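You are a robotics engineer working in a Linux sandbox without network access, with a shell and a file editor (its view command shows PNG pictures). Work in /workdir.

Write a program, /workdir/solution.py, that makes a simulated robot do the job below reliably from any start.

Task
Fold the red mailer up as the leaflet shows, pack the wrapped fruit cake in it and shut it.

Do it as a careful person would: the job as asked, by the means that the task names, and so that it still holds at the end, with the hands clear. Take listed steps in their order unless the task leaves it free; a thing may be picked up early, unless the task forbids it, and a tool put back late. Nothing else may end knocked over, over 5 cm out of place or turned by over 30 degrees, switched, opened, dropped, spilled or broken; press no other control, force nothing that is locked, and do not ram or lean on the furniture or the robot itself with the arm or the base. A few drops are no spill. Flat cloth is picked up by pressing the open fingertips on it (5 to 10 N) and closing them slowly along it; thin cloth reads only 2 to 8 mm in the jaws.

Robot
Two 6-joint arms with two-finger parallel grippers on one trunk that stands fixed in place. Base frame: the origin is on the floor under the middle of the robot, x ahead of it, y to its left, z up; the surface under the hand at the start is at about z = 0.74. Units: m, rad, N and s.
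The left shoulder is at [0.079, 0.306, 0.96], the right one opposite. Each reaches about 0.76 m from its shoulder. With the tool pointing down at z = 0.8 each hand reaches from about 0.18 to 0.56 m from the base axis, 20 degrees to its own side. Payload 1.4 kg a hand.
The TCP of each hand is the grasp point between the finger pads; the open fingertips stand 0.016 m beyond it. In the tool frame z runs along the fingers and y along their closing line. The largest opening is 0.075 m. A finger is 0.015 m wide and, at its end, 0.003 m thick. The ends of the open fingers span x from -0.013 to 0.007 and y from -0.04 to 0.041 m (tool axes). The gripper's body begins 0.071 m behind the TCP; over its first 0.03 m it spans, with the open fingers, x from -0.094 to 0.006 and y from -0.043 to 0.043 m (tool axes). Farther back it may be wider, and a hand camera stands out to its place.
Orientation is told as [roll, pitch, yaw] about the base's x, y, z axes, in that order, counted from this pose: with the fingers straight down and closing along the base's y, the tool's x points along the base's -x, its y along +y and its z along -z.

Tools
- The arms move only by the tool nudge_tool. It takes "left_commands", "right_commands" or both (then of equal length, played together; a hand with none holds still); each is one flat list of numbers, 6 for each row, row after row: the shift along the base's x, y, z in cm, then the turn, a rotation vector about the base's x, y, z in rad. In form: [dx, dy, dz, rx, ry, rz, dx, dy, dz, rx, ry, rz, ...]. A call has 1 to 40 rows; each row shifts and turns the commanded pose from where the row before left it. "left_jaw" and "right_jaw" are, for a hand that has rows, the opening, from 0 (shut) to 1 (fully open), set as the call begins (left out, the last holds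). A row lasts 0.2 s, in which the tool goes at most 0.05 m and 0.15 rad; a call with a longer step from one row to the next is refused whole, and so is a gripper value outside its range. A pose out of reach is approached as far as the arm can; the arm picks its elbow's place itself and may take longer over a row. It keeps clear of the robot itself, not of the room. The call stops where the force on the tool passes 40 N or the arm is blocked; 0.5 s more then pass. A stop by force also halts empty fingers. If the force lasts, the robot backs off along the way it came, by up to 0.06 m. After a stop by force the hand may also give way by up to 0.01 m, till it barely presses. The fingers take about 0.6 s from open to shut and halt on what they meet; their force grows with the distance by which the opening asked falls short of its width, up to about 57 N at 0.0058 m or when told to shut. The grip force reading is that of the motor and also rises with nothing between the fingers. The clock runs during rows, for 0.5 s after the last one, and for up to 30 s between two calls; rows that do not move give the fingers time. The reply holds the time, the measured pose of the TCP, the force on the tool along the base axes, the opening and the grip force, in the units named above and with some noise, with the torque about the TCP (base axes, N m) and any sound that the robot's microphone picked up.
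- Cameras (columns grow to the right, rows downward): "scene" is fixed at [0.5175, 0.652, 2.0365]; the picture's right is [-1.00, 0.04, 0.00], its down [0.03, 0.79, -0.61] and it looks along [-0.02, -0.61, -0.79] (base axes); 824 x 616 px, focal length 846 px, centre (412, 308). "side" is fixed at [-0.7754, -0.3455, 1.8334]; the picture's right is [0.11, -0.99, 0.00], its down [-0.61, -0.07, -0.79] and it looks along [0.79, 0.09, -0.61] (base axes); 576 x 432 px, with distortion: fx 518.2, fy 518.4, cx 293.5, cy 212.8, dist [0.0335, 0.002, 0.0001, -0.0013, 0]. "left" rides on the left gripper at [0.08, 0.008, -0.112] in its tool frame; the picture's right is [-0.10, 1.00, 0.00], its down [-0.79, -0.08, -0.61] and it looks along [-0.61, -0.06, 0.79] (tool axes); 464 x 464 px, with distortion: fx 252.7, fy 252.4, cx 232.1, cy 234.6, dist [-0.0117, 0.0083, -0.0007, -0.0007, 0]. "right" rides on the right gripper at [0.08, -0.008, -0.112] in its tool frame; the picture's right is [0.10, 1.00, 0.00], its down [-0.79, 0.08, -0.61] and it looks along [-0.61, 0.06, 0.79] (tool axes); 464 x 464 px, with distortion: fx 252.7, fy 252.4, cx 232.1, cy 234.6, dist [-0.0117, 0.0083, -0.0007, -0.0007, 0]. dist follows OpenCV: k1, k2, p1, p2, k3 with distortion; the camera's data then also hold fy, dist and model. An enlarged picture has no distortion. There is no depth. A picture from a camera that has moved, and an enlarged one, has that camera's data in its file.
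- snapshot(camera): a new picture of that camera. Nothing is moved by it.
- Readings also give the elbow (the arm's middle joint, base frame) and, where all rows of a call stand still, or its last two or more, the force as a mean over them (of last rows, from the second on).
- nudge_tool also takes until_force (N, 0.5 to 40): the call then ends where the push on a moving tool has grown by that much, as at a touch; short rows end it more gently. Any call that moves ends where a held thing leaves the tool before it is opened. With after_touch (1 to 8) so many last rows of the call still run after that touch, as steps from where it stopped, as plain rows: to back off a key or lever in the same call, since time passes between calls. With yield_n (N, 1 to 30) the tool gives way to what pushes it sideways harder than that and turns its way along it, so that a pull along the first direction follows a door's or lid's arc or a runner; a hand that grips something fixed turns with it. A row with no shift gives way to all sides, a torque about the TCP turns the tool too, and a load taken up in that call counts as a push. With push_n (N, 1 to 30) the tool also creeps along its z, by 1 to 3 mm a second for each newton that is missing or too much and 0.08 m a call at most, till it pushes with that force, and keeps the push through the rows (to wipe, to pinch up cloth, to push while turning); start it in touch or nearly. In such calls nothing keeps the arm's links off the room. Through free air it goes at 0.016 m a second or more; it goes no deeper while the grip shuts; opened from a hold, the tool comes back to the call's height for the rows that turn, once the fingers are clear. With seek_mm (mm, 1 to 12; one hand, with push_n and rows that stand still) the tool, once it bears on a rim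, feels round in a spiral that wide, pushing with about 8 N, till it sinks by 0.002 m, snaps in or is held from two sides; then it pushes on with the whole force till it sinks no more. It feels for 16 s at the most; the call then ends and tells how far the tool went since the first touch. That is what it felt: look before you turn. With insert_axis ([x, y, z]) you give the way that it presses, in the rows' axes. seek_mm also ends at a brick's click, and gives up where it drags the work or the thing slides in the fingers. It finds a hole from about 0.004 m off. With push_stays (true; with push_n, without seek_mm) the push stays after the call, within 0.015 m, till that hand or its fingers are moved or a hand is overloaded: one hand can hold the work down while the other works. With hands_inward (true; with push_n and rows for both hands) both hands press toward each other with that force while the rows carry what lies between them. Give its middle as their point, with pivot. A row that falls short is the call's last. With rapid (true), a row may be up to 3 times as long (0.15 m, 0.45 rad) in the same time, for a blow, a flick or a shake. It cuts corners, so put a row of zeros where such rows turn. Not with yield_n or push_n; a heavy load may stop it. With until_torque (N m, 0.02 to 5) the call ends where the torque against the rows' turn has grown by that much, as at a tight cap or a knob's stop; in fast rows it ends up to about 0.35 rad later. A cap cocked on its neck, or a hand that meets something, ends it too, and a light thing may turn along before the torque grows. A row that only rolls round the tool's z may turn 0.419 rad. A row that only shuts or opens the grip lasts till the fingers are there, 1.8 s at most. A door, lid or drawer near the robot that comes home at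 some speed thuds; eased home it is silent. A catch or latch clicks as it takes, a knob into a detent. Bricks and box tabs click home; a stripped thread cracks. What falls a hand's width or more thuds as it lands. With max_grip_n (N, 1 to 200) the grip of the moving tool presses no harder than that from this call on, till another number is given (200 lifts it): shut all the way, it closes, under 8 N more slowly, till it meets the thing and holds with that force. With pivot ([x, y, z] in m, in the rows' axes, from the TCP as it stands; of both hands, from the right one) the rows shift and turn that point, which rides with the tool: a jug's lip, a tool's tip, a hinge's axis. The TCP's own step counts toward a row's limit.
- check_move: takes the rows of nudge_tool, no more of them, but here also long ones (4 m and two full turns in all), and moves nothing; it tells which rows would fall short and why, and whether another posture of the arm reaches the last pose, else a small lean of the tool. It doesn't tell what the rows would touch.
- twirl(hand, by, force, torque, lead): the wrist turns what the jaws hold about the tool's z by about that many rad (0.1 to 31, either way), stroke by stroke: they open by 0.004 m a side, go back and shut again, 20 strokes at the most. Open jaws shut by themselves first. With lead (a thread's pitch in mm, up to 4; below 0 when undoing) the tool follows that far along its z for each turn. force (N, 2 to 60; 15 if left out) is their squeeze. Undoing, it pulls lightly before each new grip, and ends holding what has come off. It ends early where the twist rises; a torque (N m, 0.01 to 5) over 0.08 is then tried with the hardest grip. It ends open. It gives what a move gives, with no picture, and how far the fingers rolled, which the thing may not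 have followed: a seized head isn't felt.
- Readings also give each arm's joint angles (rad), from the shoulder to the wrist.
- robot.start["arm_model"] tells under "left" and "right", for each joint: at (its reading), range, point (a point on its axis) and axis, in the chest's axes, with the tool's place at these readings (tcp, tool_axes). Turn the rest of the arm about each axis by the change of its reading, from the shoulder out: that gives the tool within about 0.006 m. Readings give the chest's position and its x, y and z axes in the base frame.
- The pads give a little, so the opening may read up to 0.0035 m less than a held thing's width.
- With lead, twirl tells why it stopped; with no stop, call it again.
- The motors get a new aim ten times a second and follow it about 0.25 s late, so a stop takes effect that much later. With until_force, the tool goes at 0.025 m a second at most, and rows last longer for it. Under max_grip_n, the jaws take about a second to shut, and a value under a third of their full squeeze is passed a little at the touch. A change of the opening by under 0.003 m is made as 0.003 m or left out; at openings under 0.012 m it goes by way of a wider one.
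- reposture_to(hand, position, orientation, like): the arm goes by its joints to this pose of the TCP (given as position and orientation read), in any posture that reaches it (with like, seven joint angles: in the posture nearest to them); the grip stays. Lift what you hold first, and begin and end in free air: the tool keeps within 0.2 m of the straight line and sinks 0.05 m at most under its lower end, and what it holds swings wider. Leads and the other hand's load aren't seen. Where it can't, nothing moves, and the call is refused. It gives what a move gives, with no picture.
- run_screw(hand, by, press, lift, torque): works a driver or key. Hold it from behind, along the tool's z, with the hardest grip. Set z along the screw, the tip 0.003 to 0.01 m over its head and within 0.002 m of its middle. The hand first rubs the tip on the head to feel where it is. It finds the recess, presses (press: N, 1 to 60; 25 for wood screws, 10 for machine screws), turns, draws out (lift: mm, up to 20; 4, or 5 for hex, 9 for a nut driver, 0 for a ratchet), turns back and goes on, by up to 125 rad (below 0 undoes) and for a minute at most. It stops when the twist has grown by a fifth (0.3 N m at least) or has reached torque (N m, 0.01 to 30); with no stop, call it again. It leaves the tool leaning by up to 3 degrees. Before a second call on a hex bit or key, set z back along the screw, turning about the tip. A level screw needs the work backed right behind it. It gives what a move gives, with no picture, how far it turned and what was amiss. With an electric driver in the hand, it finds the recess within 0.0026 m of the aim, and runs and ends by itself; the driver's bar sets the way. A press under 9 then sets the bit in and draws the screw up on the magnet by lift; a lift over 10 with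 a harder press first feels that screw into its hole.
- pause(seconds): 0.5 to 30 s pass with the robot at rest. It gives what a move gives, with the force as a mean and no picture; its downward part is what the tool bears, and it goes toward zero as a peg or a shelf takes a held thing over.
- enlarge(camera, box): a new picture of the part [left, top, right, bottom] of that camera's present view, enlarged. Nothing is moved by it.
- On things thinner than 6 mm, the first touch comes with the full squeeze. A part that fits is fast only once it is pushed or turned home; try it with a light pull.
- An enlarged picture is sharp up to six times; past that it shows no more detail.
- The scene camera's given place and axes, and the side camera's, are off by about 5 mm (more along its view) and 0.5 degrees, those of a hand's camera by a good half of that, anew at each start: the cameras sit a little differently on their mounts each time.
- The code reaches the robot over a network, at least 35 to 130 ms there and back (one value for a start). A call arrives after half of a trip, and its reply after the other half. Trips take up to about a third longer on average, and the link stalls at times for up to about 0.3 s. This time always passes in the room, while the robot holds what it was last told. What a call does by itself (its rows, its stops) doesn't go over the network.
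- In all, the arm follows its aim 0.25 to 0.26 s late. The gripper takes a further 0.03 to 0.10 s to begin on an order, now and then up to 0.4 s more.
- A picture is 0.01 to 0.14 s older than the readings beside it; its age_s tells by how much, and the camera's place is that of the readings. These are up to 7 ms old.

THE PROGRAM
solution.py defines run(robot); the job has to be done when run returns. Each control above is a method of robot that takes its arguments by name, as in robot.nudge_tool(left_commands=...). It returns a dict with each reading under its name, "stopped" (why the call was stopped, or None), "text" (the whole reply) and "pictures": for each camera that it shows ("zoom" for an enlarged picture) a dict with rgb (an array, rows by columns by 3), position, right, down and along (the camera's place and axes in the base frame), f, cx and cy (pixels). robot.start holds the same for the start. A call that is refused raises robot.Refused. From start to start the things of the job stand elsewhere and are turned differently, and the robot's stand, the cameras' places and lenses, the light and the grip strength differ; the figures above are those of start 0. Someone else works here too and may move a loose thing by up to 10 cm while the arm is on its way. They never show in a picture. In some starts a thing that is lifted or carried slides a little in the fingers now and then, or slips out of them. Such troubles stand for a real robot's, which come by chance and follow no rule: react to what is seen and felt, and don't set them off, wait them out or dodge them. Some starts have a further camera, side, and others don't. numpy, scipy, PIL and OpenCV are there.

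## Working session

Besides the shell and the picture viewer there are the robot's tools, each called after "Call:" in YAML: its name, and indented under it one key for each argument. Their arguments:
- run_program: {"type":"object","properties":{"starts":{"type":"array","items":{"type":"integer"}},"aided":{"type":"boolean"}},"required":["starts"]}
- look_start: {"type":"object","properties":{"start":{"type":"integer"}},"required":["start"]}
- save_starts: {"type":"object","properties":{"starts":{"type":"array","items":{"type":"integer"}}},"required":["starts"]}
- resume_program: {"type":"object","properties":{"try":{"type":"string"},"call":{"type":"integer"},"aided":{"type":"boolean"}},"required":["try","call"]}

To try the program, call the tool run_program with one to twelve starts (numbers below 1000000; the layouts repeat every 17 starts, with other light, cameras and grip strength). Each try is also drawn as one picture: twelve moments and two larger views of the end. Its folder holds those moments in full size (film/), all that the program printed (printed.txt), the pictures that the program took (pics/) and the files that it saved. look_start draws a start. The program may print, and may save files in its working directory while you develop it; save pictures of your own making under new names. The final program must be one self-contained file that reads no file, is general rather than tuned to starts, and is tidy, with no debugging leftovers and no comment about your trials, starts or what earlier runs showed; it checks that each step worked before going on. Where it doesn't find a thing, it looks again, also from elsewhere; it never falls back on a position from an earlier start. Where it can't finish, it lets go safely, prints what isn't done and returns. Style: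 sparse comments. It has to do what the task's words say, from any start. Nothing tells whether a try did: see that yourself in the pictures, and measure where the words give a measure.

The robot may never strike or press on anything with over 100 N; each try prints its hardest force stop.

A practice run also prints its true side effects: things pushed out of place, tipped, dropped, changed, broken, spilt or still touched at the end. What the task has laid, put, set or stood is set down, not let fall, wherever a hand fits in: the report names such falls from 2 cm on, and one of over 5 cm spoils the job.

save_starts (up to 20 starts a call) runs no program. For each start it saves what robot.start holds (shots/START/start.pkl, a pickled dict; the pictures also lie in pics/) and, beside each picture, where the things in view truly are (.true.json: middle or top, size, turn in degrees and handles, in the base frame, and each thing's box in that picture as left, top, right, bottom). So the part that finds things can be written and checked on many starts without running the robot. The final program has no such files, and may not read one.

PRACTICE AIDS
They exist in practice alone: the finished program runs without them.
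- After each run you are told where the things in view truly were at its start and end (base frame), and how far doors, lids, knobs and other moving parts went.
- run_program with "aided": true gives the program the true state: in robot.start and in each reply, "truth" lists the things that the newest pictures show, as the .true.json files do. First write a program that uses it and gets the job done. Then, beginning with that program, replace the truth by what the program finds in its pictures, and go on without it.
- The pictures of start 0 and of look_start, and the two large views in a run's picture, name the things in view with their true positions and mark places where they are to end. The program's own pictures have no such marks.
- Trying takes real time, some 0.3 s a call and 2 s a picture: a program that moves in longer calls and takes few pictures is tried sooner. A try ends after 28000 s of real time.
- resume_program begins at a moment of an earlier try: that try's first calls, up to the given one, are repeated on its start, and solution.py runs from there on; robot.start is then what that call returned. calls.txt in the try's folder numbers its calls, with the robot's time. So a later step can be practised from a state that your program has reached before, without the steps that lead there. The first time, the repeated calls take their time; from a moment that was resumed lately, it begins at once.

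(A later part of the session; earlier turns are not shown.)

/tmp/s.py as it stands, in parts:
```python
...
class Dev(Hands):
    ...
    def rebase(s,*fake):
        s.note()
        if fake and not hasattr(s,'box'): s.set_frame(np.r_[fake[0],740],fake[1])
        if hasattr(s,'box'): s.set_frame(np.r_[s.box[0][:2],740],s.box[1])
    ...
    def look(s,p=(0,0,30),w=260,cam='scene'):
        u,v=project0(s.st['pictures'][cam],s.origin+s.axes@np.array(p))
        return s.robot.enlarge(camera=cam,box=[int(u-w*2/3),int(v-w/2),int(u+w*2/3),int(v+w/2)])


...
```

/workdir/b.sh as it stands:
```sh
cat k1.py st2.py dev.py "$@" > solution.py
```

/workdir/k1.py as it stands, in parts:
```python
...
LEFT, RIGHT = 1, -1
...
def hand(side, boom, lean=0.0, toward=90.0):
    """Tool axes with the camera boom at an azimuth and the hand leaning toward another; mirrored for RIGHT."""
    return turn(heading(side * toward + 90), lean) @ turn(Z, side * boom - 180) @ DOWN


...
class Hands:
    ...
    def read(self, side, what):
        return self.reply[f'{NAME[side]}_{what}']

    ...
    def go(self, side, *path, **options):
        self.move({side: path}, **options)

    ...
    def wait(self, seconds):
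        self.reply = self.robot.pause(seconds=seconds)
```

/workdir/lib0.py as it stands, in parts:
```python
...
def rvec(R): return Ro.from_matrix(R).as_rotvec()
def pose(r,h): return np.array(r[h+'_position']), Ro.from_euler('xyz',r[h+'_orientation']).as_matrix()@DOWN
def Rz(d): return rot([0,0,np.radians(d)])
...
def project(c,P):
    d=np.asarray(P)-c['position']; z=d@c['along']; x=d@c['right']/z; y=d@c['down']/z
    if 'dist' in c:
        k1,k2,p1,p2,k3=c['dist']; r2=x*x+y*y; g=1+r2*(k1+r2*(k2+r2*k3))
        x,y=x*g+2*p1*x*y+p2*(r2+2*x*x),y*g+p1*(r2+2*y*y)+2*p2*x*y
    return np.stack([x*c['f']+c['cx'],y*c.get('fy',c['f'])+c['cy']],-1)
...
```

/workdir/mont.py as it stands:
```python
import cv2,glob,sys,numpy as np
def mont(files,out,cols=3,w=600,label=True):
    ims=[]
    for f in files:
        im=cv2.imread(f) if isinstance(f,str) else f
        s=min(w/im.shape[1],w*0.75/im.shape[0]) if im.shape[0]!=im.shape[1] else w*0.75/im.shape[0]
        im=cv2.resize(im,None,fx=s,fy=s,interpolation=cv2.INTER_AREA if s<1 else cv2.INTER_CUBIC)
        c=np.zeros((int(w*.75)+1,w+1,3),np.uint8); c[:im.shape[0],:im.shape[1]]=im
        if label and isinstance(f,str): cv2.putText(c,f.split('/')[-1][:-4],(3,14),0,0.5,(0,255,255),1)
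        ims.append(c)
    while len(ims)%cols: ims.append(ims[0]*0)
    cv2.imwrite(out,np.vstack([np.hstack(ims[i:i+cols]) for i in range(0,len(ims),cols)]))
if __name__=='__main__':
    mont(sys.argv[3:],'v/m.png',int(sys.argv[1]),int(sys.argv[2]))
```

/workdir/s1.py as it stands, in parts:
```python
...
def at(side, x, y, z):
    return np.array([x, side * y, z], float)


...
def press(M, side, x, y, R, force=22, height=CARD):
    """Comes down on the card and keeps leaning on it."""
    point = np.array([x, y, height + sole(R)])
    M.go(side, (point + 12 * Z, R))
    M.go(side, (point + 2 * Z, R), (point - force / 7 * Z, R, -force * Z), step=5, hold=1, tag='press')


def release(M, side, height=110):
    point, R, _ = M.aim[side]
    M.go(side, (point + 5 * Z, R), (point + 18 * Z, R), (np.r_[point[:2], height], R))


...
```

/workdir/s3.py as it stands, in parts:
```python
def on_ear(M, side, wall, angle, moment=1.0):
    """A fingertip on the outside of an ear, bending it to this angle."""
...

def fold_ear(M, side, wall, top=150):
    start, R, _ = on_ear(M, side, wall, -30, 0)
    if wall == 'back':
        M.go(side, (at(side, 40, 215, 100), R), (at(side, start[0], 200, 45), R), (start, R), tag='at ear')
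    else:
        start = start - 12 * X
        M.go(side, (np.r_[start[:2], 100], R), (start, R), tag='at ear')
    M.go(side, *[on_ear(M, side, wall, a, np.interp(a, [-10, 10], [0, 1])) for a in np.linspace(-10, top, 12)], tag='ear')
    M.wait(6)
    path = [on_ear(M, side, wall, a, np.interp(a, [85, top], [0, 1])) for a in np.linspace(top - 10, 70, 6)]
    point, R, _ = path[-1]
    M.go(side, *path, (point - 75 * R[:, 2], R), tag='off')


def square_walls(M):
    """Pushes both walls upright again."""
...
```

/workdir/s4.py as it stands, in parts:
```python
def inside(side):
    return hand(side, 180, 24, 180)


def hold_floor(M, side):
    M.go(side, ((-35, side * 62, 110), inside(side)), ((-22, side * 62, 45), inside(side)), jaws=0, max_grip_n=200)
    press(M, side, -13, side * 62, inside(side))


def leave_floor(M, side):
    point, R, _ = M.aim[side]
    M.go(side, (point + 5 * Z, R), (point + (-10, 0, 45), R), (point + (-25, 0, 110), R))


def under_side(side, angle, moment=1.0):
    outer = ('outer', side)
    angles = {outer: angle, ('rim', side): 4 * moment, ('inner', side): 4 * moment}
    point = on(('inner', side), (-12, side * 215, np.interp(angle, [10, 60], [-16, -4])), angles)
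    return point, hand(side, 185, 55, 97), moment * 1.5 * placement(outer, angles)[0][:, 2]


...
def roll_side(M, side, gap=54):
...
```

```bash
cd /workdir && python3 - <<'EOF'
s=open('s3.py').read()
a=s.index("def fold_ear"); b=s.index("    M.go(side, *[on_ear(M, side, wall, a, np.interp(a, [-10")
s=s[:a]+'''def hold_flat(M):
    R = hand(RIGHT, 170, 8)
    M.go(RIGHT, ((0, -205, 100), R), jaws=0, max_grip_n=200)
    press(M, RIGHT, 0, -205, R)


def fold_ear(M, side, wall, top=150):
    start, R, _ = on_ear(M, side, wall, 0, 0)
    room = 20 + max(0, -M.ang.get((f'{wall} ear', side), 0))
    if wall == 'back':
        start = start + room * X
        M.go(side, (at(side, 40, 215, 100), R), (at(side, start[0], 200, 45), R), (start, R), tag='at ear')
    else:
        start = start - (room + 8) * X
        M.go(side, (np.r_[start[:2], 100], R), (start, R), tag='at ear')
'''+s[b:]
open('s3.py','w').write(s)
EOF
cat > x3.py <<'EOF'


def run(robot):
    M = Dev(robot, (370, -50), 0)
    M.rebase((389, 65), -8)
    if not hasattr(M, 'box'): M.ang.update(back=90, front=85)
    M.go(LEFT, ((60, 240, 150), hand(LEFT, 180, 45, 120)), ((-40, 190, 130), inside(LEFT)))
    hold_floor(M, LEFT)
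    fold_ear(M, RIGHT, 'back'); fold_ear(M, RIGHT, 'front')
    leave_floor(M, LEFT); M.go(LEFT, (at(LEFT, -40, 190, 130), None))
    M.rebase()
    hold_flat(M)
    fold_ear(M, LEFT, 'back'); fold_ear(M, LEFT, 'front')
    square_walls(M)
    release(M, RIGHT)
    M.rebase()
    s = LEFT
    p, R, _ = under_side(s, 0)
    M.go(LEFT, ((60, 240, 150), hand(LEFT, 180, 45, 110)), (p + (0, 50, 60), R), (p + (0, 50, 0), R))
    hold_floor(M, -s)
    M.go(s, (p, R), *[under_side(s, a) for a in np.linspace(10, 88, 8)], tag='raised')
    M.wait(3)
    M.go(s, *[under_side(s, a, f) for a, f in ((75, .6), (60, .3), (45, 0), (30, 0))], (at(s, -12, 270, 70), R), (at(s, -12, 260, 130), inside(s)), tag='off')
    roll_side(M, s)
    M.go(s, (at(s, -8, 105, 26), None), jaws=30, hold=4, tag='let go')
    M.go(s, (at(s, -30, 105, 110), None), tag='up')
    leave_floor(M, -s)
    M.look((0, 60, 40), 200)
EOF
sh b.sh s1.py s2.py s3.py s4.py x3.py; python3 fake.py 2 2>&1 | cut -c1-150 | tail -1; awk '{print $1,$2,$4}' runs/044_start2/calls.txt | sed -n 40,62p | tr '\n' ';'
```

```text
up l[-30 105 110] e[0 0 0] F[0 0 1] w30.0/0
40 100.3 nudge_tool;41 101.5 nudge_tool;42 103.9 nudge_tool;43 105.2 nudge_tool;44 110.2 nudge_tool;45 113.0 nudge_tool;46 114.8 nudge_tool;47 125.4 pause;48 130.7 nudge_tool;49 132.1 nudge_tool;50 134.5 nudge_tool;51 136.9 nudge_tool;52 138.7 nudge_tool;53 139.5 nudge_tool;54 141.9 nudge_tool;55 144.9 nudge_tool;56 148.0 nudge_tool;57 154.6 pause;58 156.8 nudge_tool;59 159.4 nudge_tool;60 162.4 nudge_tool;61 169.0 pause;62 171.2 nudge_tool;
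```

Call:
resume_program:
  try: "044_start2"
  call: 50
  aided: true

```text
start 2: the program crashed; ended at 185 s after 18 calls; force stops 0; side effects: cake box right inner is still touched; picture: runs/045_start2/film.png
truly, at the start (base frame, m): red mailer middle [0.37, -0.065, 0.741], turned -117.0 degrees; wrapped fruit cake middle [0.632, 0.167, 0.759], turned 20.0 degrees; red mailer inside top [0.374, -0.066, 0.743], turned -117.0 degrees; red mailer left front ear middle [0.35, 0.095, 0.741], turned to -0.0 degrees (shut 90.0, open 0.0); red mailer right outer wall middle [0.306, -0.189, 0.741], turned to 0.0 degrees (shut 90.0, open 0.0); red mailer right front ear middle [0.228, -0.14, 0.741], turned to -0.0 degrees (shut 90.0, open 0.0); red mailer right wall top middle [0.29, -0.22, 0.741], turned to 0.0 degrees (shut 90.0, open 0.0); red mailer front wall middle [0.288, -0.022, 0.741], turned to 0.0 degrees (shut 90.0, open 0.0); red mailer right inner wall middle [0.275, -0.25, 0.741], turned to 0.0 degrees (shut 90.0, open 0.0); red mailer right back ear middle [0.391, -0.224, 0.741], turned to 0.0 degrees (shut 90.0, open 0.0); red mailer left outer wall middle [0.435, 0.06, 0.741], turned to 0.0 degrees (shut 90.0, open 0.0); red mailer left wall top middle [0.451, 0.091, 0.741], turned to 0.0 degrees (shut 90.0, open 0.0); red mailer back wall middle [0.453, -0.107, 0.741], turned to -0.0 degrees (shut 90.0, open 0.0); red mailer left inner wall middle [0.466, 0.121, 0.741], turned to 0.0 degrees (shut 90.0, open 0.0); red mailer right lid wing middle [0.48, -0.256, 0.741], turned to 0.0 degrees (shut 90.0, open 0.0); red mailer lid middle [0.534, -0.149, 0.741], turned to -0.0 degrees (shut 90.0, open 0.0)
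truly, at the end (base frame, m): red mailer middle [0.389, 0.065, 0.742], turned -98.0 degrees; wrapped fruit cake middle [0.613, 0.366, 0.759], turned 0.0 degrees; red mailer inside top [0.393, 0.065, 0.743], turned -98.0 degrees; red mailer right inner wall middle [0.36, -0.142, 0.741], turned to 0.4 degrees (shut 90.0, open 0.0); red mailer right wall top middle [0.364, -0.108, 0.742], turned to -0.4 degrees (shut 90.0, open 0.0); red mailer right outer wall middle [0.369, -0.073, 0.742], turned to 0.0 degrees (shut 90.0, open 0.0); red mailer left back ear middle [0.486, 0.182, 0.769], turned to -27.1 degrees (shut 90.0, open 0.0); red mailer right back ear middle [0.414, -0.049, 0.776], turned to 80.4 degrees (shut 90.0, open 0.0); red mailer right front ear middle [0.328, -0.034, 0.779], turned to 85.3 degrees (shut 90.0, open 0.0); red mailer left lid wing middle [0.49, 0.172, 0.863], turned to 0.1 degrees (shut 90.0, open 0.0); red mailer left inner wall middle [0.419, 0.272, 0.742], turned to 0.1 degrees (shut 90.0, open 0.0); red mailer left wall top middle [0.414, 0.238, 0.742], turned to 0.1 degrees (shut 90.0, open 0.0); red mailer left outer wall middle [0.409, 0.204, 0.742], turned to 0.1 degrees (shut 90.0, open 0.0); red mailer right lid wing middle [0.456, -0.066, 0.863], turned to 0.5 degrees (shut 90.0, open 0.0); red mailer left front ear middle [0.335, 0.207, 0.769], turned to -4.9 degrees (shut 90.0, open 0.0); red mailer back wall middle [0.456, 0.056, 0.773], turned to 78.9 degrees (shut 90.0, open 0.0)
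truly, parts that move: red mailer left front ear turns from 90 (shut) to 0 (open) degrees: -0 at the start, -16.9 to 0.1 on the way, -4.9 at the end; red mailer right outer wall turns from 90 (shut) to 0 (open) degrees: 0 at the start, -0.1 to 2.4 on the way, 0 at the end; red mailer right front ear turns from 90 (shut) to 0 (open) degrees: -0 at the start, -16.9 to 145.4 on the way, 85.3 at the end; red mailer right wall top turns from 90 (shut) to 0 (open) degrees: 0 at the start, -0.6 to 1.2 on the way, -0.4 at the end; red mailer front wall turns from 90 (shut) to 0 (open) degrees: 0 at the start, 0 to 142.4 on the way, 70 at the end; red mailer right inner wall turns from 90 (shut) to 0 (open) degrees: 0 at the start, 0 to 0.7 on the way, 0.4 at the end; red mailer right back ear turns from 90 (shut) to 0 (open) degrees: 0 at the start, -55 to 137.4 on the way, 80.4 at the end; red mailer left outer wall turns from 90 (shut) to 0 (open) degrees: 0 at the start, -0.8 to 0.7 on the way, 0.1 at the end
press l[-19 64 -2] e[-6 2 -4] F[-3 1 29] w0.0/43 box[0 0 1] -0/0 Rfe=-5 Rbe=-28 Lbe=-27 ba=92 fr=81 Lfe=-5
at ear r[115 -141 32] e[2 0 4] F[-1 -1 1] w0.0/43
ear r[40 -77 38] e[2 -1 5] F[-1 -1 0] w0.0/43 Rbe=136 ba=79
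off r[8 -176 82] e[1 1 3] F[0 0 -1] w0.0/42 Rbe=80
at ear r[-105 -140 38] e[1 1 4] F[0 0 0] w0.0/43
ear r[-48 -78 42] e[-3 -2 4] F[0 -1 0] w0.0/43 Rfe=145 fr=71
off r[-50 -137 119] e[1 -2 1] F[-1 0 -1] w0.0/43 Rfe=85
press r[2 -212 -1] e[2 -7 -2] F[1 -1 18] w0.0/43
TROUBLE at ear stopped in row 14 (left hand): the arm was blocked; the commanded pose is now the measured one l[110 201 48] e[0 0 0] F[1 1 0] w0.0/43 box[0 0 2] -0/0 <the left forearm leant on something, up to 43 N>
Traceback (most recent call last):
  File "solution.py", line 545, in run
    fold_ear(M, LEFT, 'back'); fold_ear(M, LEFT, 'front')
    ~~~~~~~~^^^^^^^^^^^^^^^^^
  File "solution.py", line 466, in fold_ear
    M.go(side, (at(side, 40, 215, 100), R), (at(side, start[0], 200, 45), R), (start, R), tag='at ear')
    ~~~~^^^^^^^^^^^^^^^^^^^^^^^^^^^^^^^^^^^^^^^^^^^^^^^^^^^^^^^^^^^^^^^^^^^^^^^^^^^^^^^^^^^^^^^^^^^^^^^
  File "solution.py", line 244, in go
    self.move({side: path}, **options)
    ~~~~~~~~~^^^^^^^^^^^^^^^^^^^^^^^^^
  File "solution.py", line 285, in move
    try: Hands.move(s,paths,**k)
         ~~~~~~~~~~^^^^^^^^^^^^^
  File "solution.py", line 241, in move
    raise Trouble(self.reply['stopped'] or 'an arm fell short of its aim')
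<run_path>.Trouble: stopped in row 14 (left hand): the arm was blocked; the commanded pose is now the measured one
```

View /workdir/runs/045_start2/film.png

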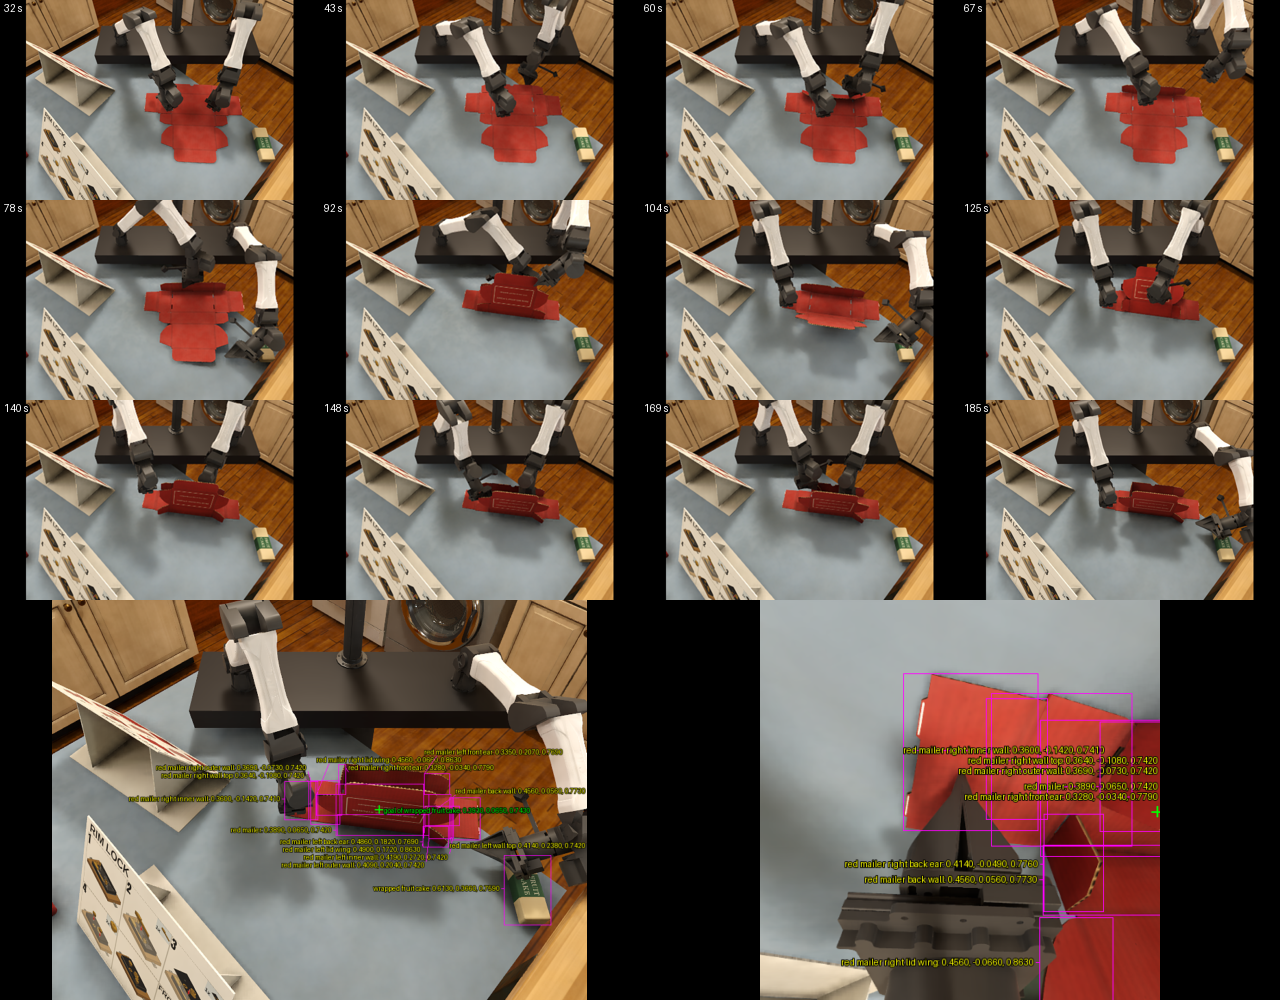

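```bash
cd /workdir && cat top.py | head -30; ls shots/2/pics; python3 - <<'EOF'
import pickle,cv2,numpy as np
from mont import mont
ims=[]
for i in range(17):
    s=pickle.load(open(f'shots/{i}/start.pkl','rb')); im=s['pictures']['scene']['rgb'][...,::-1].copy(); cv2.putText(im,str(i),(10,60),0,2,(0,255,255),4); ims.append(im)
mont(ims,'v/m.png',4,480)
EOF
```

```text
from lib0 import *
from mont import mont
import json,sys
def truth(i):
    T={}
    for cam in ['scene','side','left','right']:
        try:
            for t in json.load(open(f'shots/{i}/pics/000_{cam}.true.json'))['things']: T.setdefault(t['name'],t)
        except FileNotFoundError: pass
    return T
def top(c,z,k=400,x0=-0.2,x1=1.0,y0=-0.8,y1=0.6):
    X,Y=np.meshgrid(np.arange(x1,x0,-1/k),np.arange(y1,y0,-1/k),indexing='ij')
    uv=project(c,np.dstack([X,Y,X*0+z])).astype('f4')
    im=cv2.remap(c['rgb'][...,::-1],uv[...,0],uv[...,1],cv2.INTER_LINEAR)
    for x in np.arange(x0,x1,.1): cv2.line(im,(0,int((x1-x)*k)),(9999,int((x1-x)*k)),(0,255,0) if abs(x)<.01 else (0,130,130))
    for y in np.arange(y0,y1,.1): cv2.line(im,(int((y1-y)*k),0),(int((y1-y)*k),9999),(0,255,0) if abs(y)<.01 else (0,130,130))
    return im
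if __name__=='__main__':
    S=lambda i:pickle.load(open(f'shots/{i}/start.pkl','rb'))['pictures']
    ims=[top(S(i)['scene'],0.893,x1=0.4) for i in (6,2,13)]
    a=np.hstack(ims)
    ims=[top(S(i)['scene'],0.74) for i in (9,2,13,0,5,14)]
    cv2.imwrite('v/m.png',np.vstack([a,np.hstack(ims[:3]),np.hstack(ims[3:])]))
000_left.json
000_left.png
000_left.true.json
000_right.json
000_right.png
000_right.true.json
000_scene.json
000_scene.png
000_scene.true.json
000_side.json
000_side.png
000_side.true.json
```

View /workdir/v/m.png

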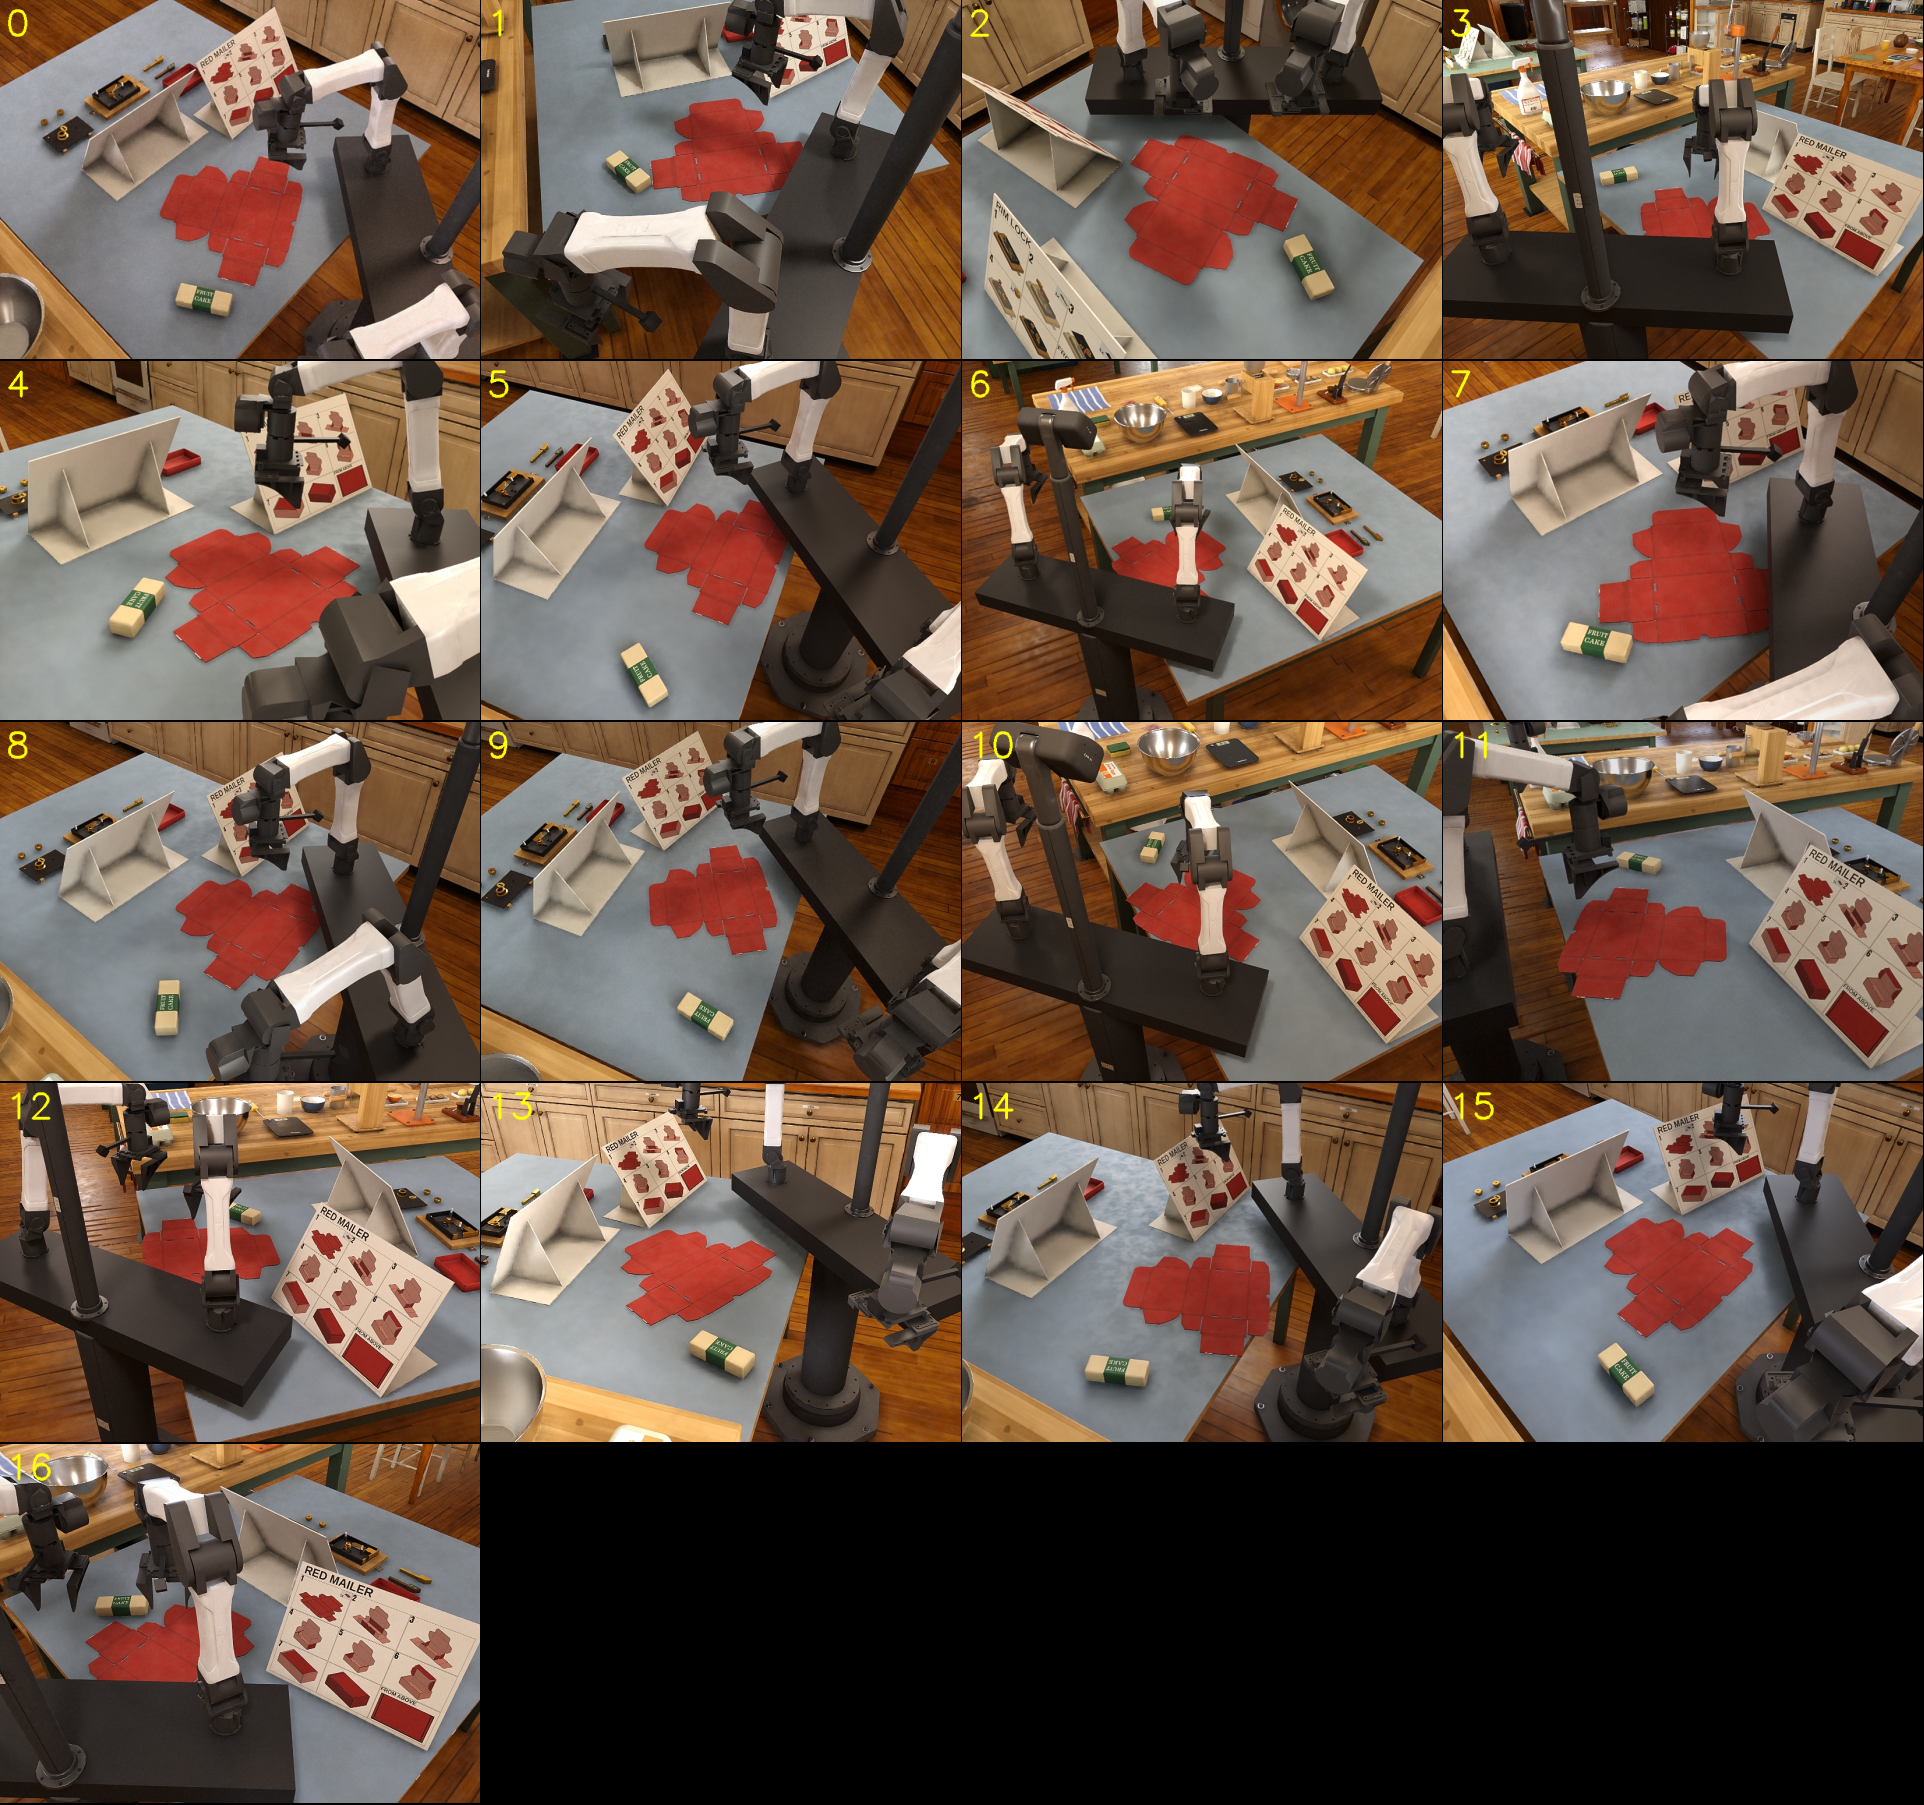

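```bash
cd /workdir && cat > room.py <<'EOF'
from lib0 import *
from mont import mont
# rectified views in a frame turned by 45 deg: u=(x-y)/sqrt2 (into the table), v=(x+y)/sqrt2 (to the left)
def rect(c,z,k=500,u0=0,u1=.9,v0=-.45,v1=1.05,a=-45):
    U,V=np.meshgrid(np.arange(u1,u0,-1/k),np.arange(v1,v0,-1/k),indexing='ij')
    P=np.dstack([U,V,U*0+z])@Rz(a).T
    uv=project(c,P).astype('f4'); uv[(P-c['position'])@c['along']<0.05]=-1
    return cv2.remap(c['rgb'][...,::-1],uv[...,0],uv[...,1],cv2.INTER_LINEAR)
def grid(im,k=500,u0=0,u1=.9,v0=-.45,v1=1.05):
    for u in np.arange(0,u1,.1): cv2.line(im,(0,int((u1-u)*k)),(9999,int((u1-u)*k)),(0,130,130)); cv2.putText(im,'%.1f'%u,(0,int((u1-u)*k)),0,.4,(255,255,255))
    for v in np.arange(-.4,v1,.1): cv2.line(im,(int((v1-v)*k),0),(int((v1-v)*k),9999),(0,130,130)); cv2.putText(im,'%.1f'%v,(int((v1-v)*k),12),0,.4,(255,255,255))
    return im
S=lambda i:pickle.load(open(f'shots/{i}/start.pkl','rb'))['pictures']
if __name__=='__main__':
    ims=[grid(rect(S(i)['scene'],z)) for i,z in ((2,.74),(9,.74),(13,.74),(10,.74),(13,.89),(10,.89))]
    mont(ims,'v/m.png',2,750)
EOF
python3 room.py
```

```text
(no output)
```

View /workdir/v/m.png

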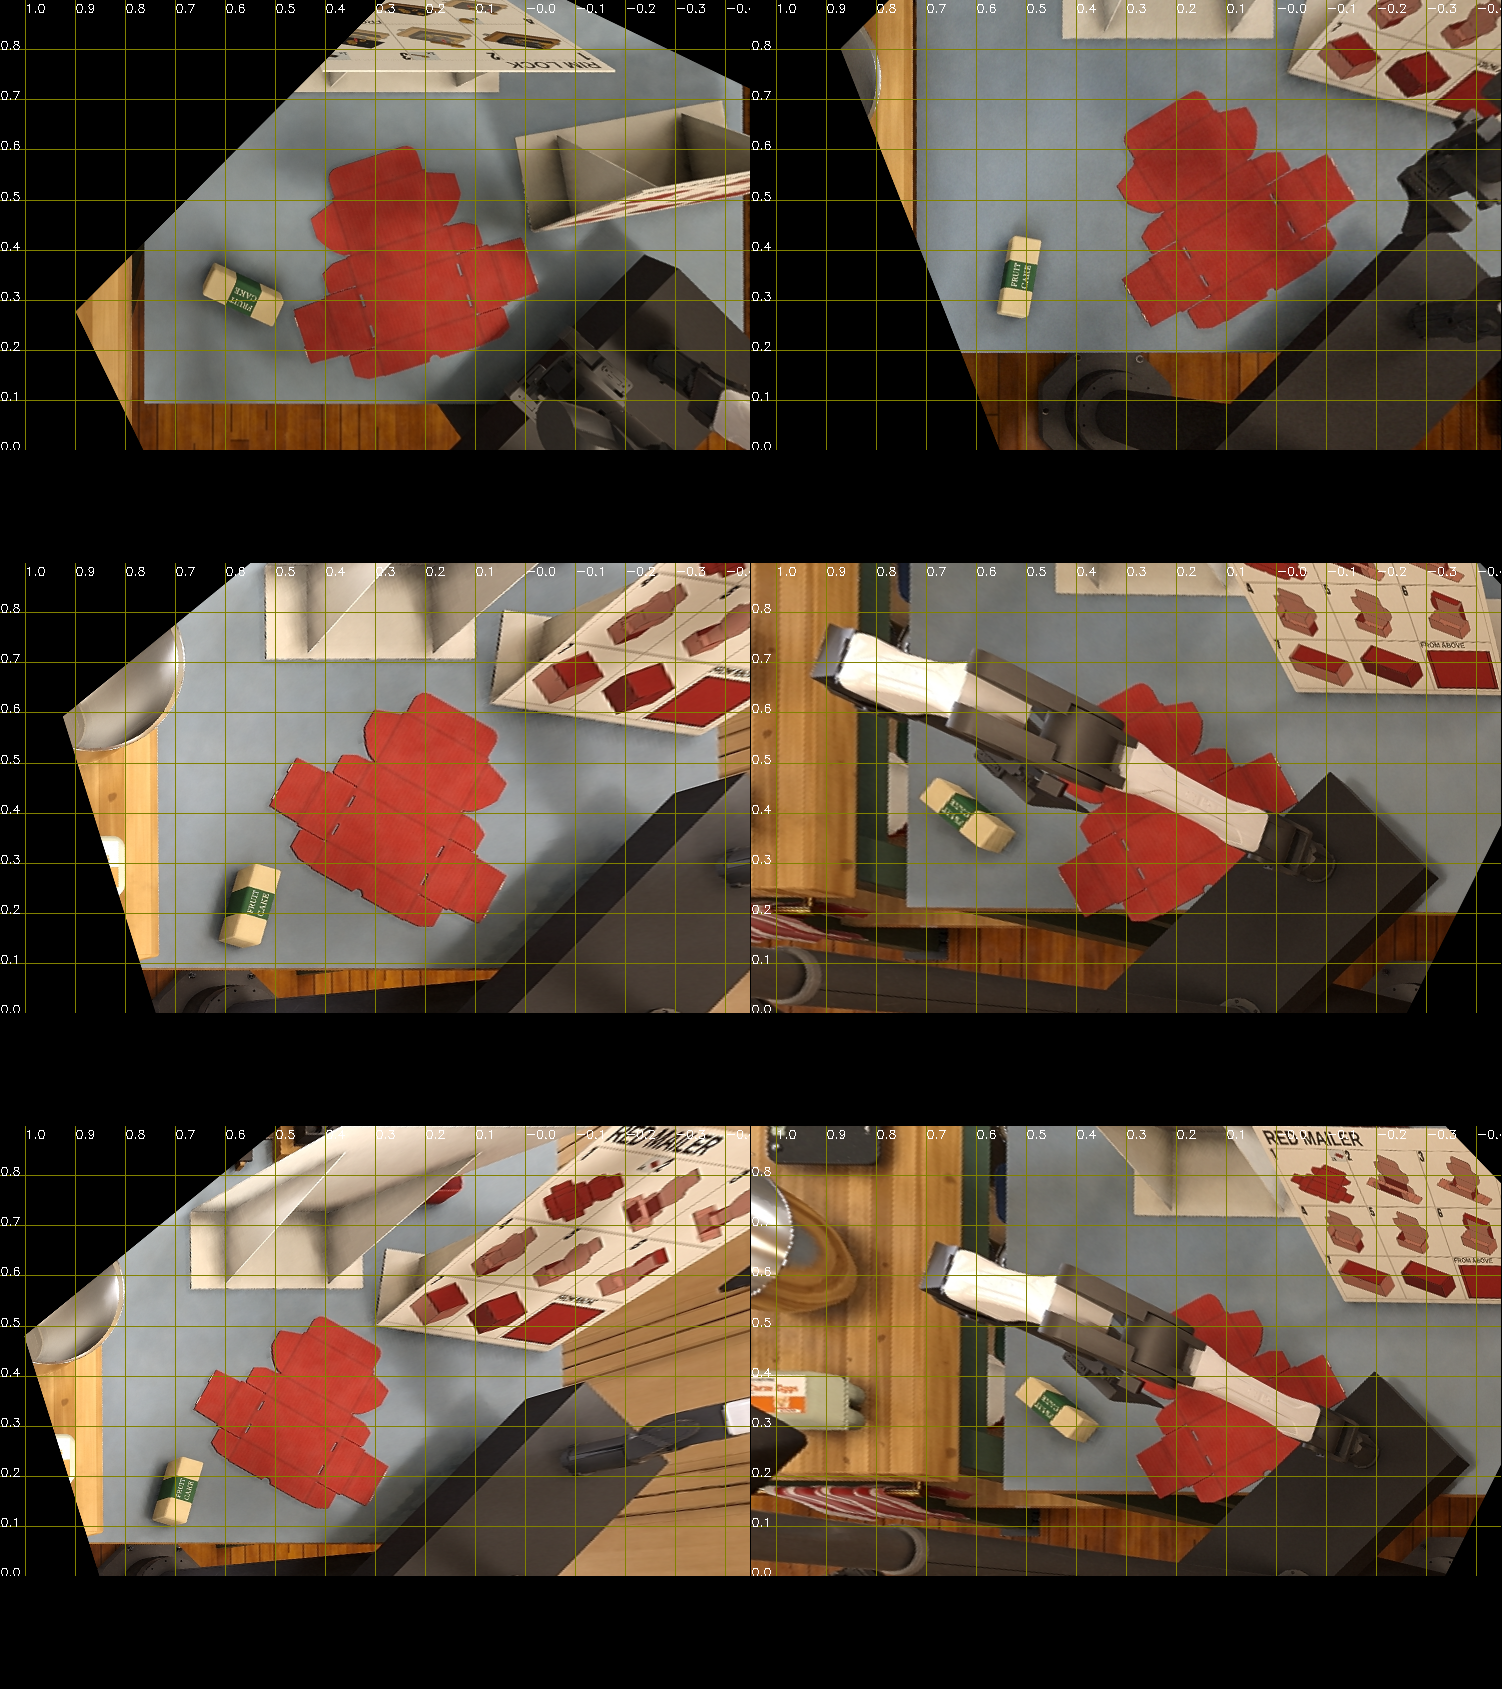

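```bash
cd /workdir && python3 - <<'EOF'
from room import *
ims=[]
for i in (0,1,3,4,5,6,7,8,11,12,14,15,16):
    p=S(i); im=rect(p['scene'],.74,k=400,u1=1.0,v0=-.2,v1=1.0,a=0 if i==11 else -45)
    im=grid(im,400,u1=1.0,v0=-.2,v1=1.0); cv2.putText(im,str(i),(30,60),0,1.5,(0,255,255),3); ims.append(im)
mont(ims,'v/m.png',4,480)
EOF
```

```text
(no output)
```

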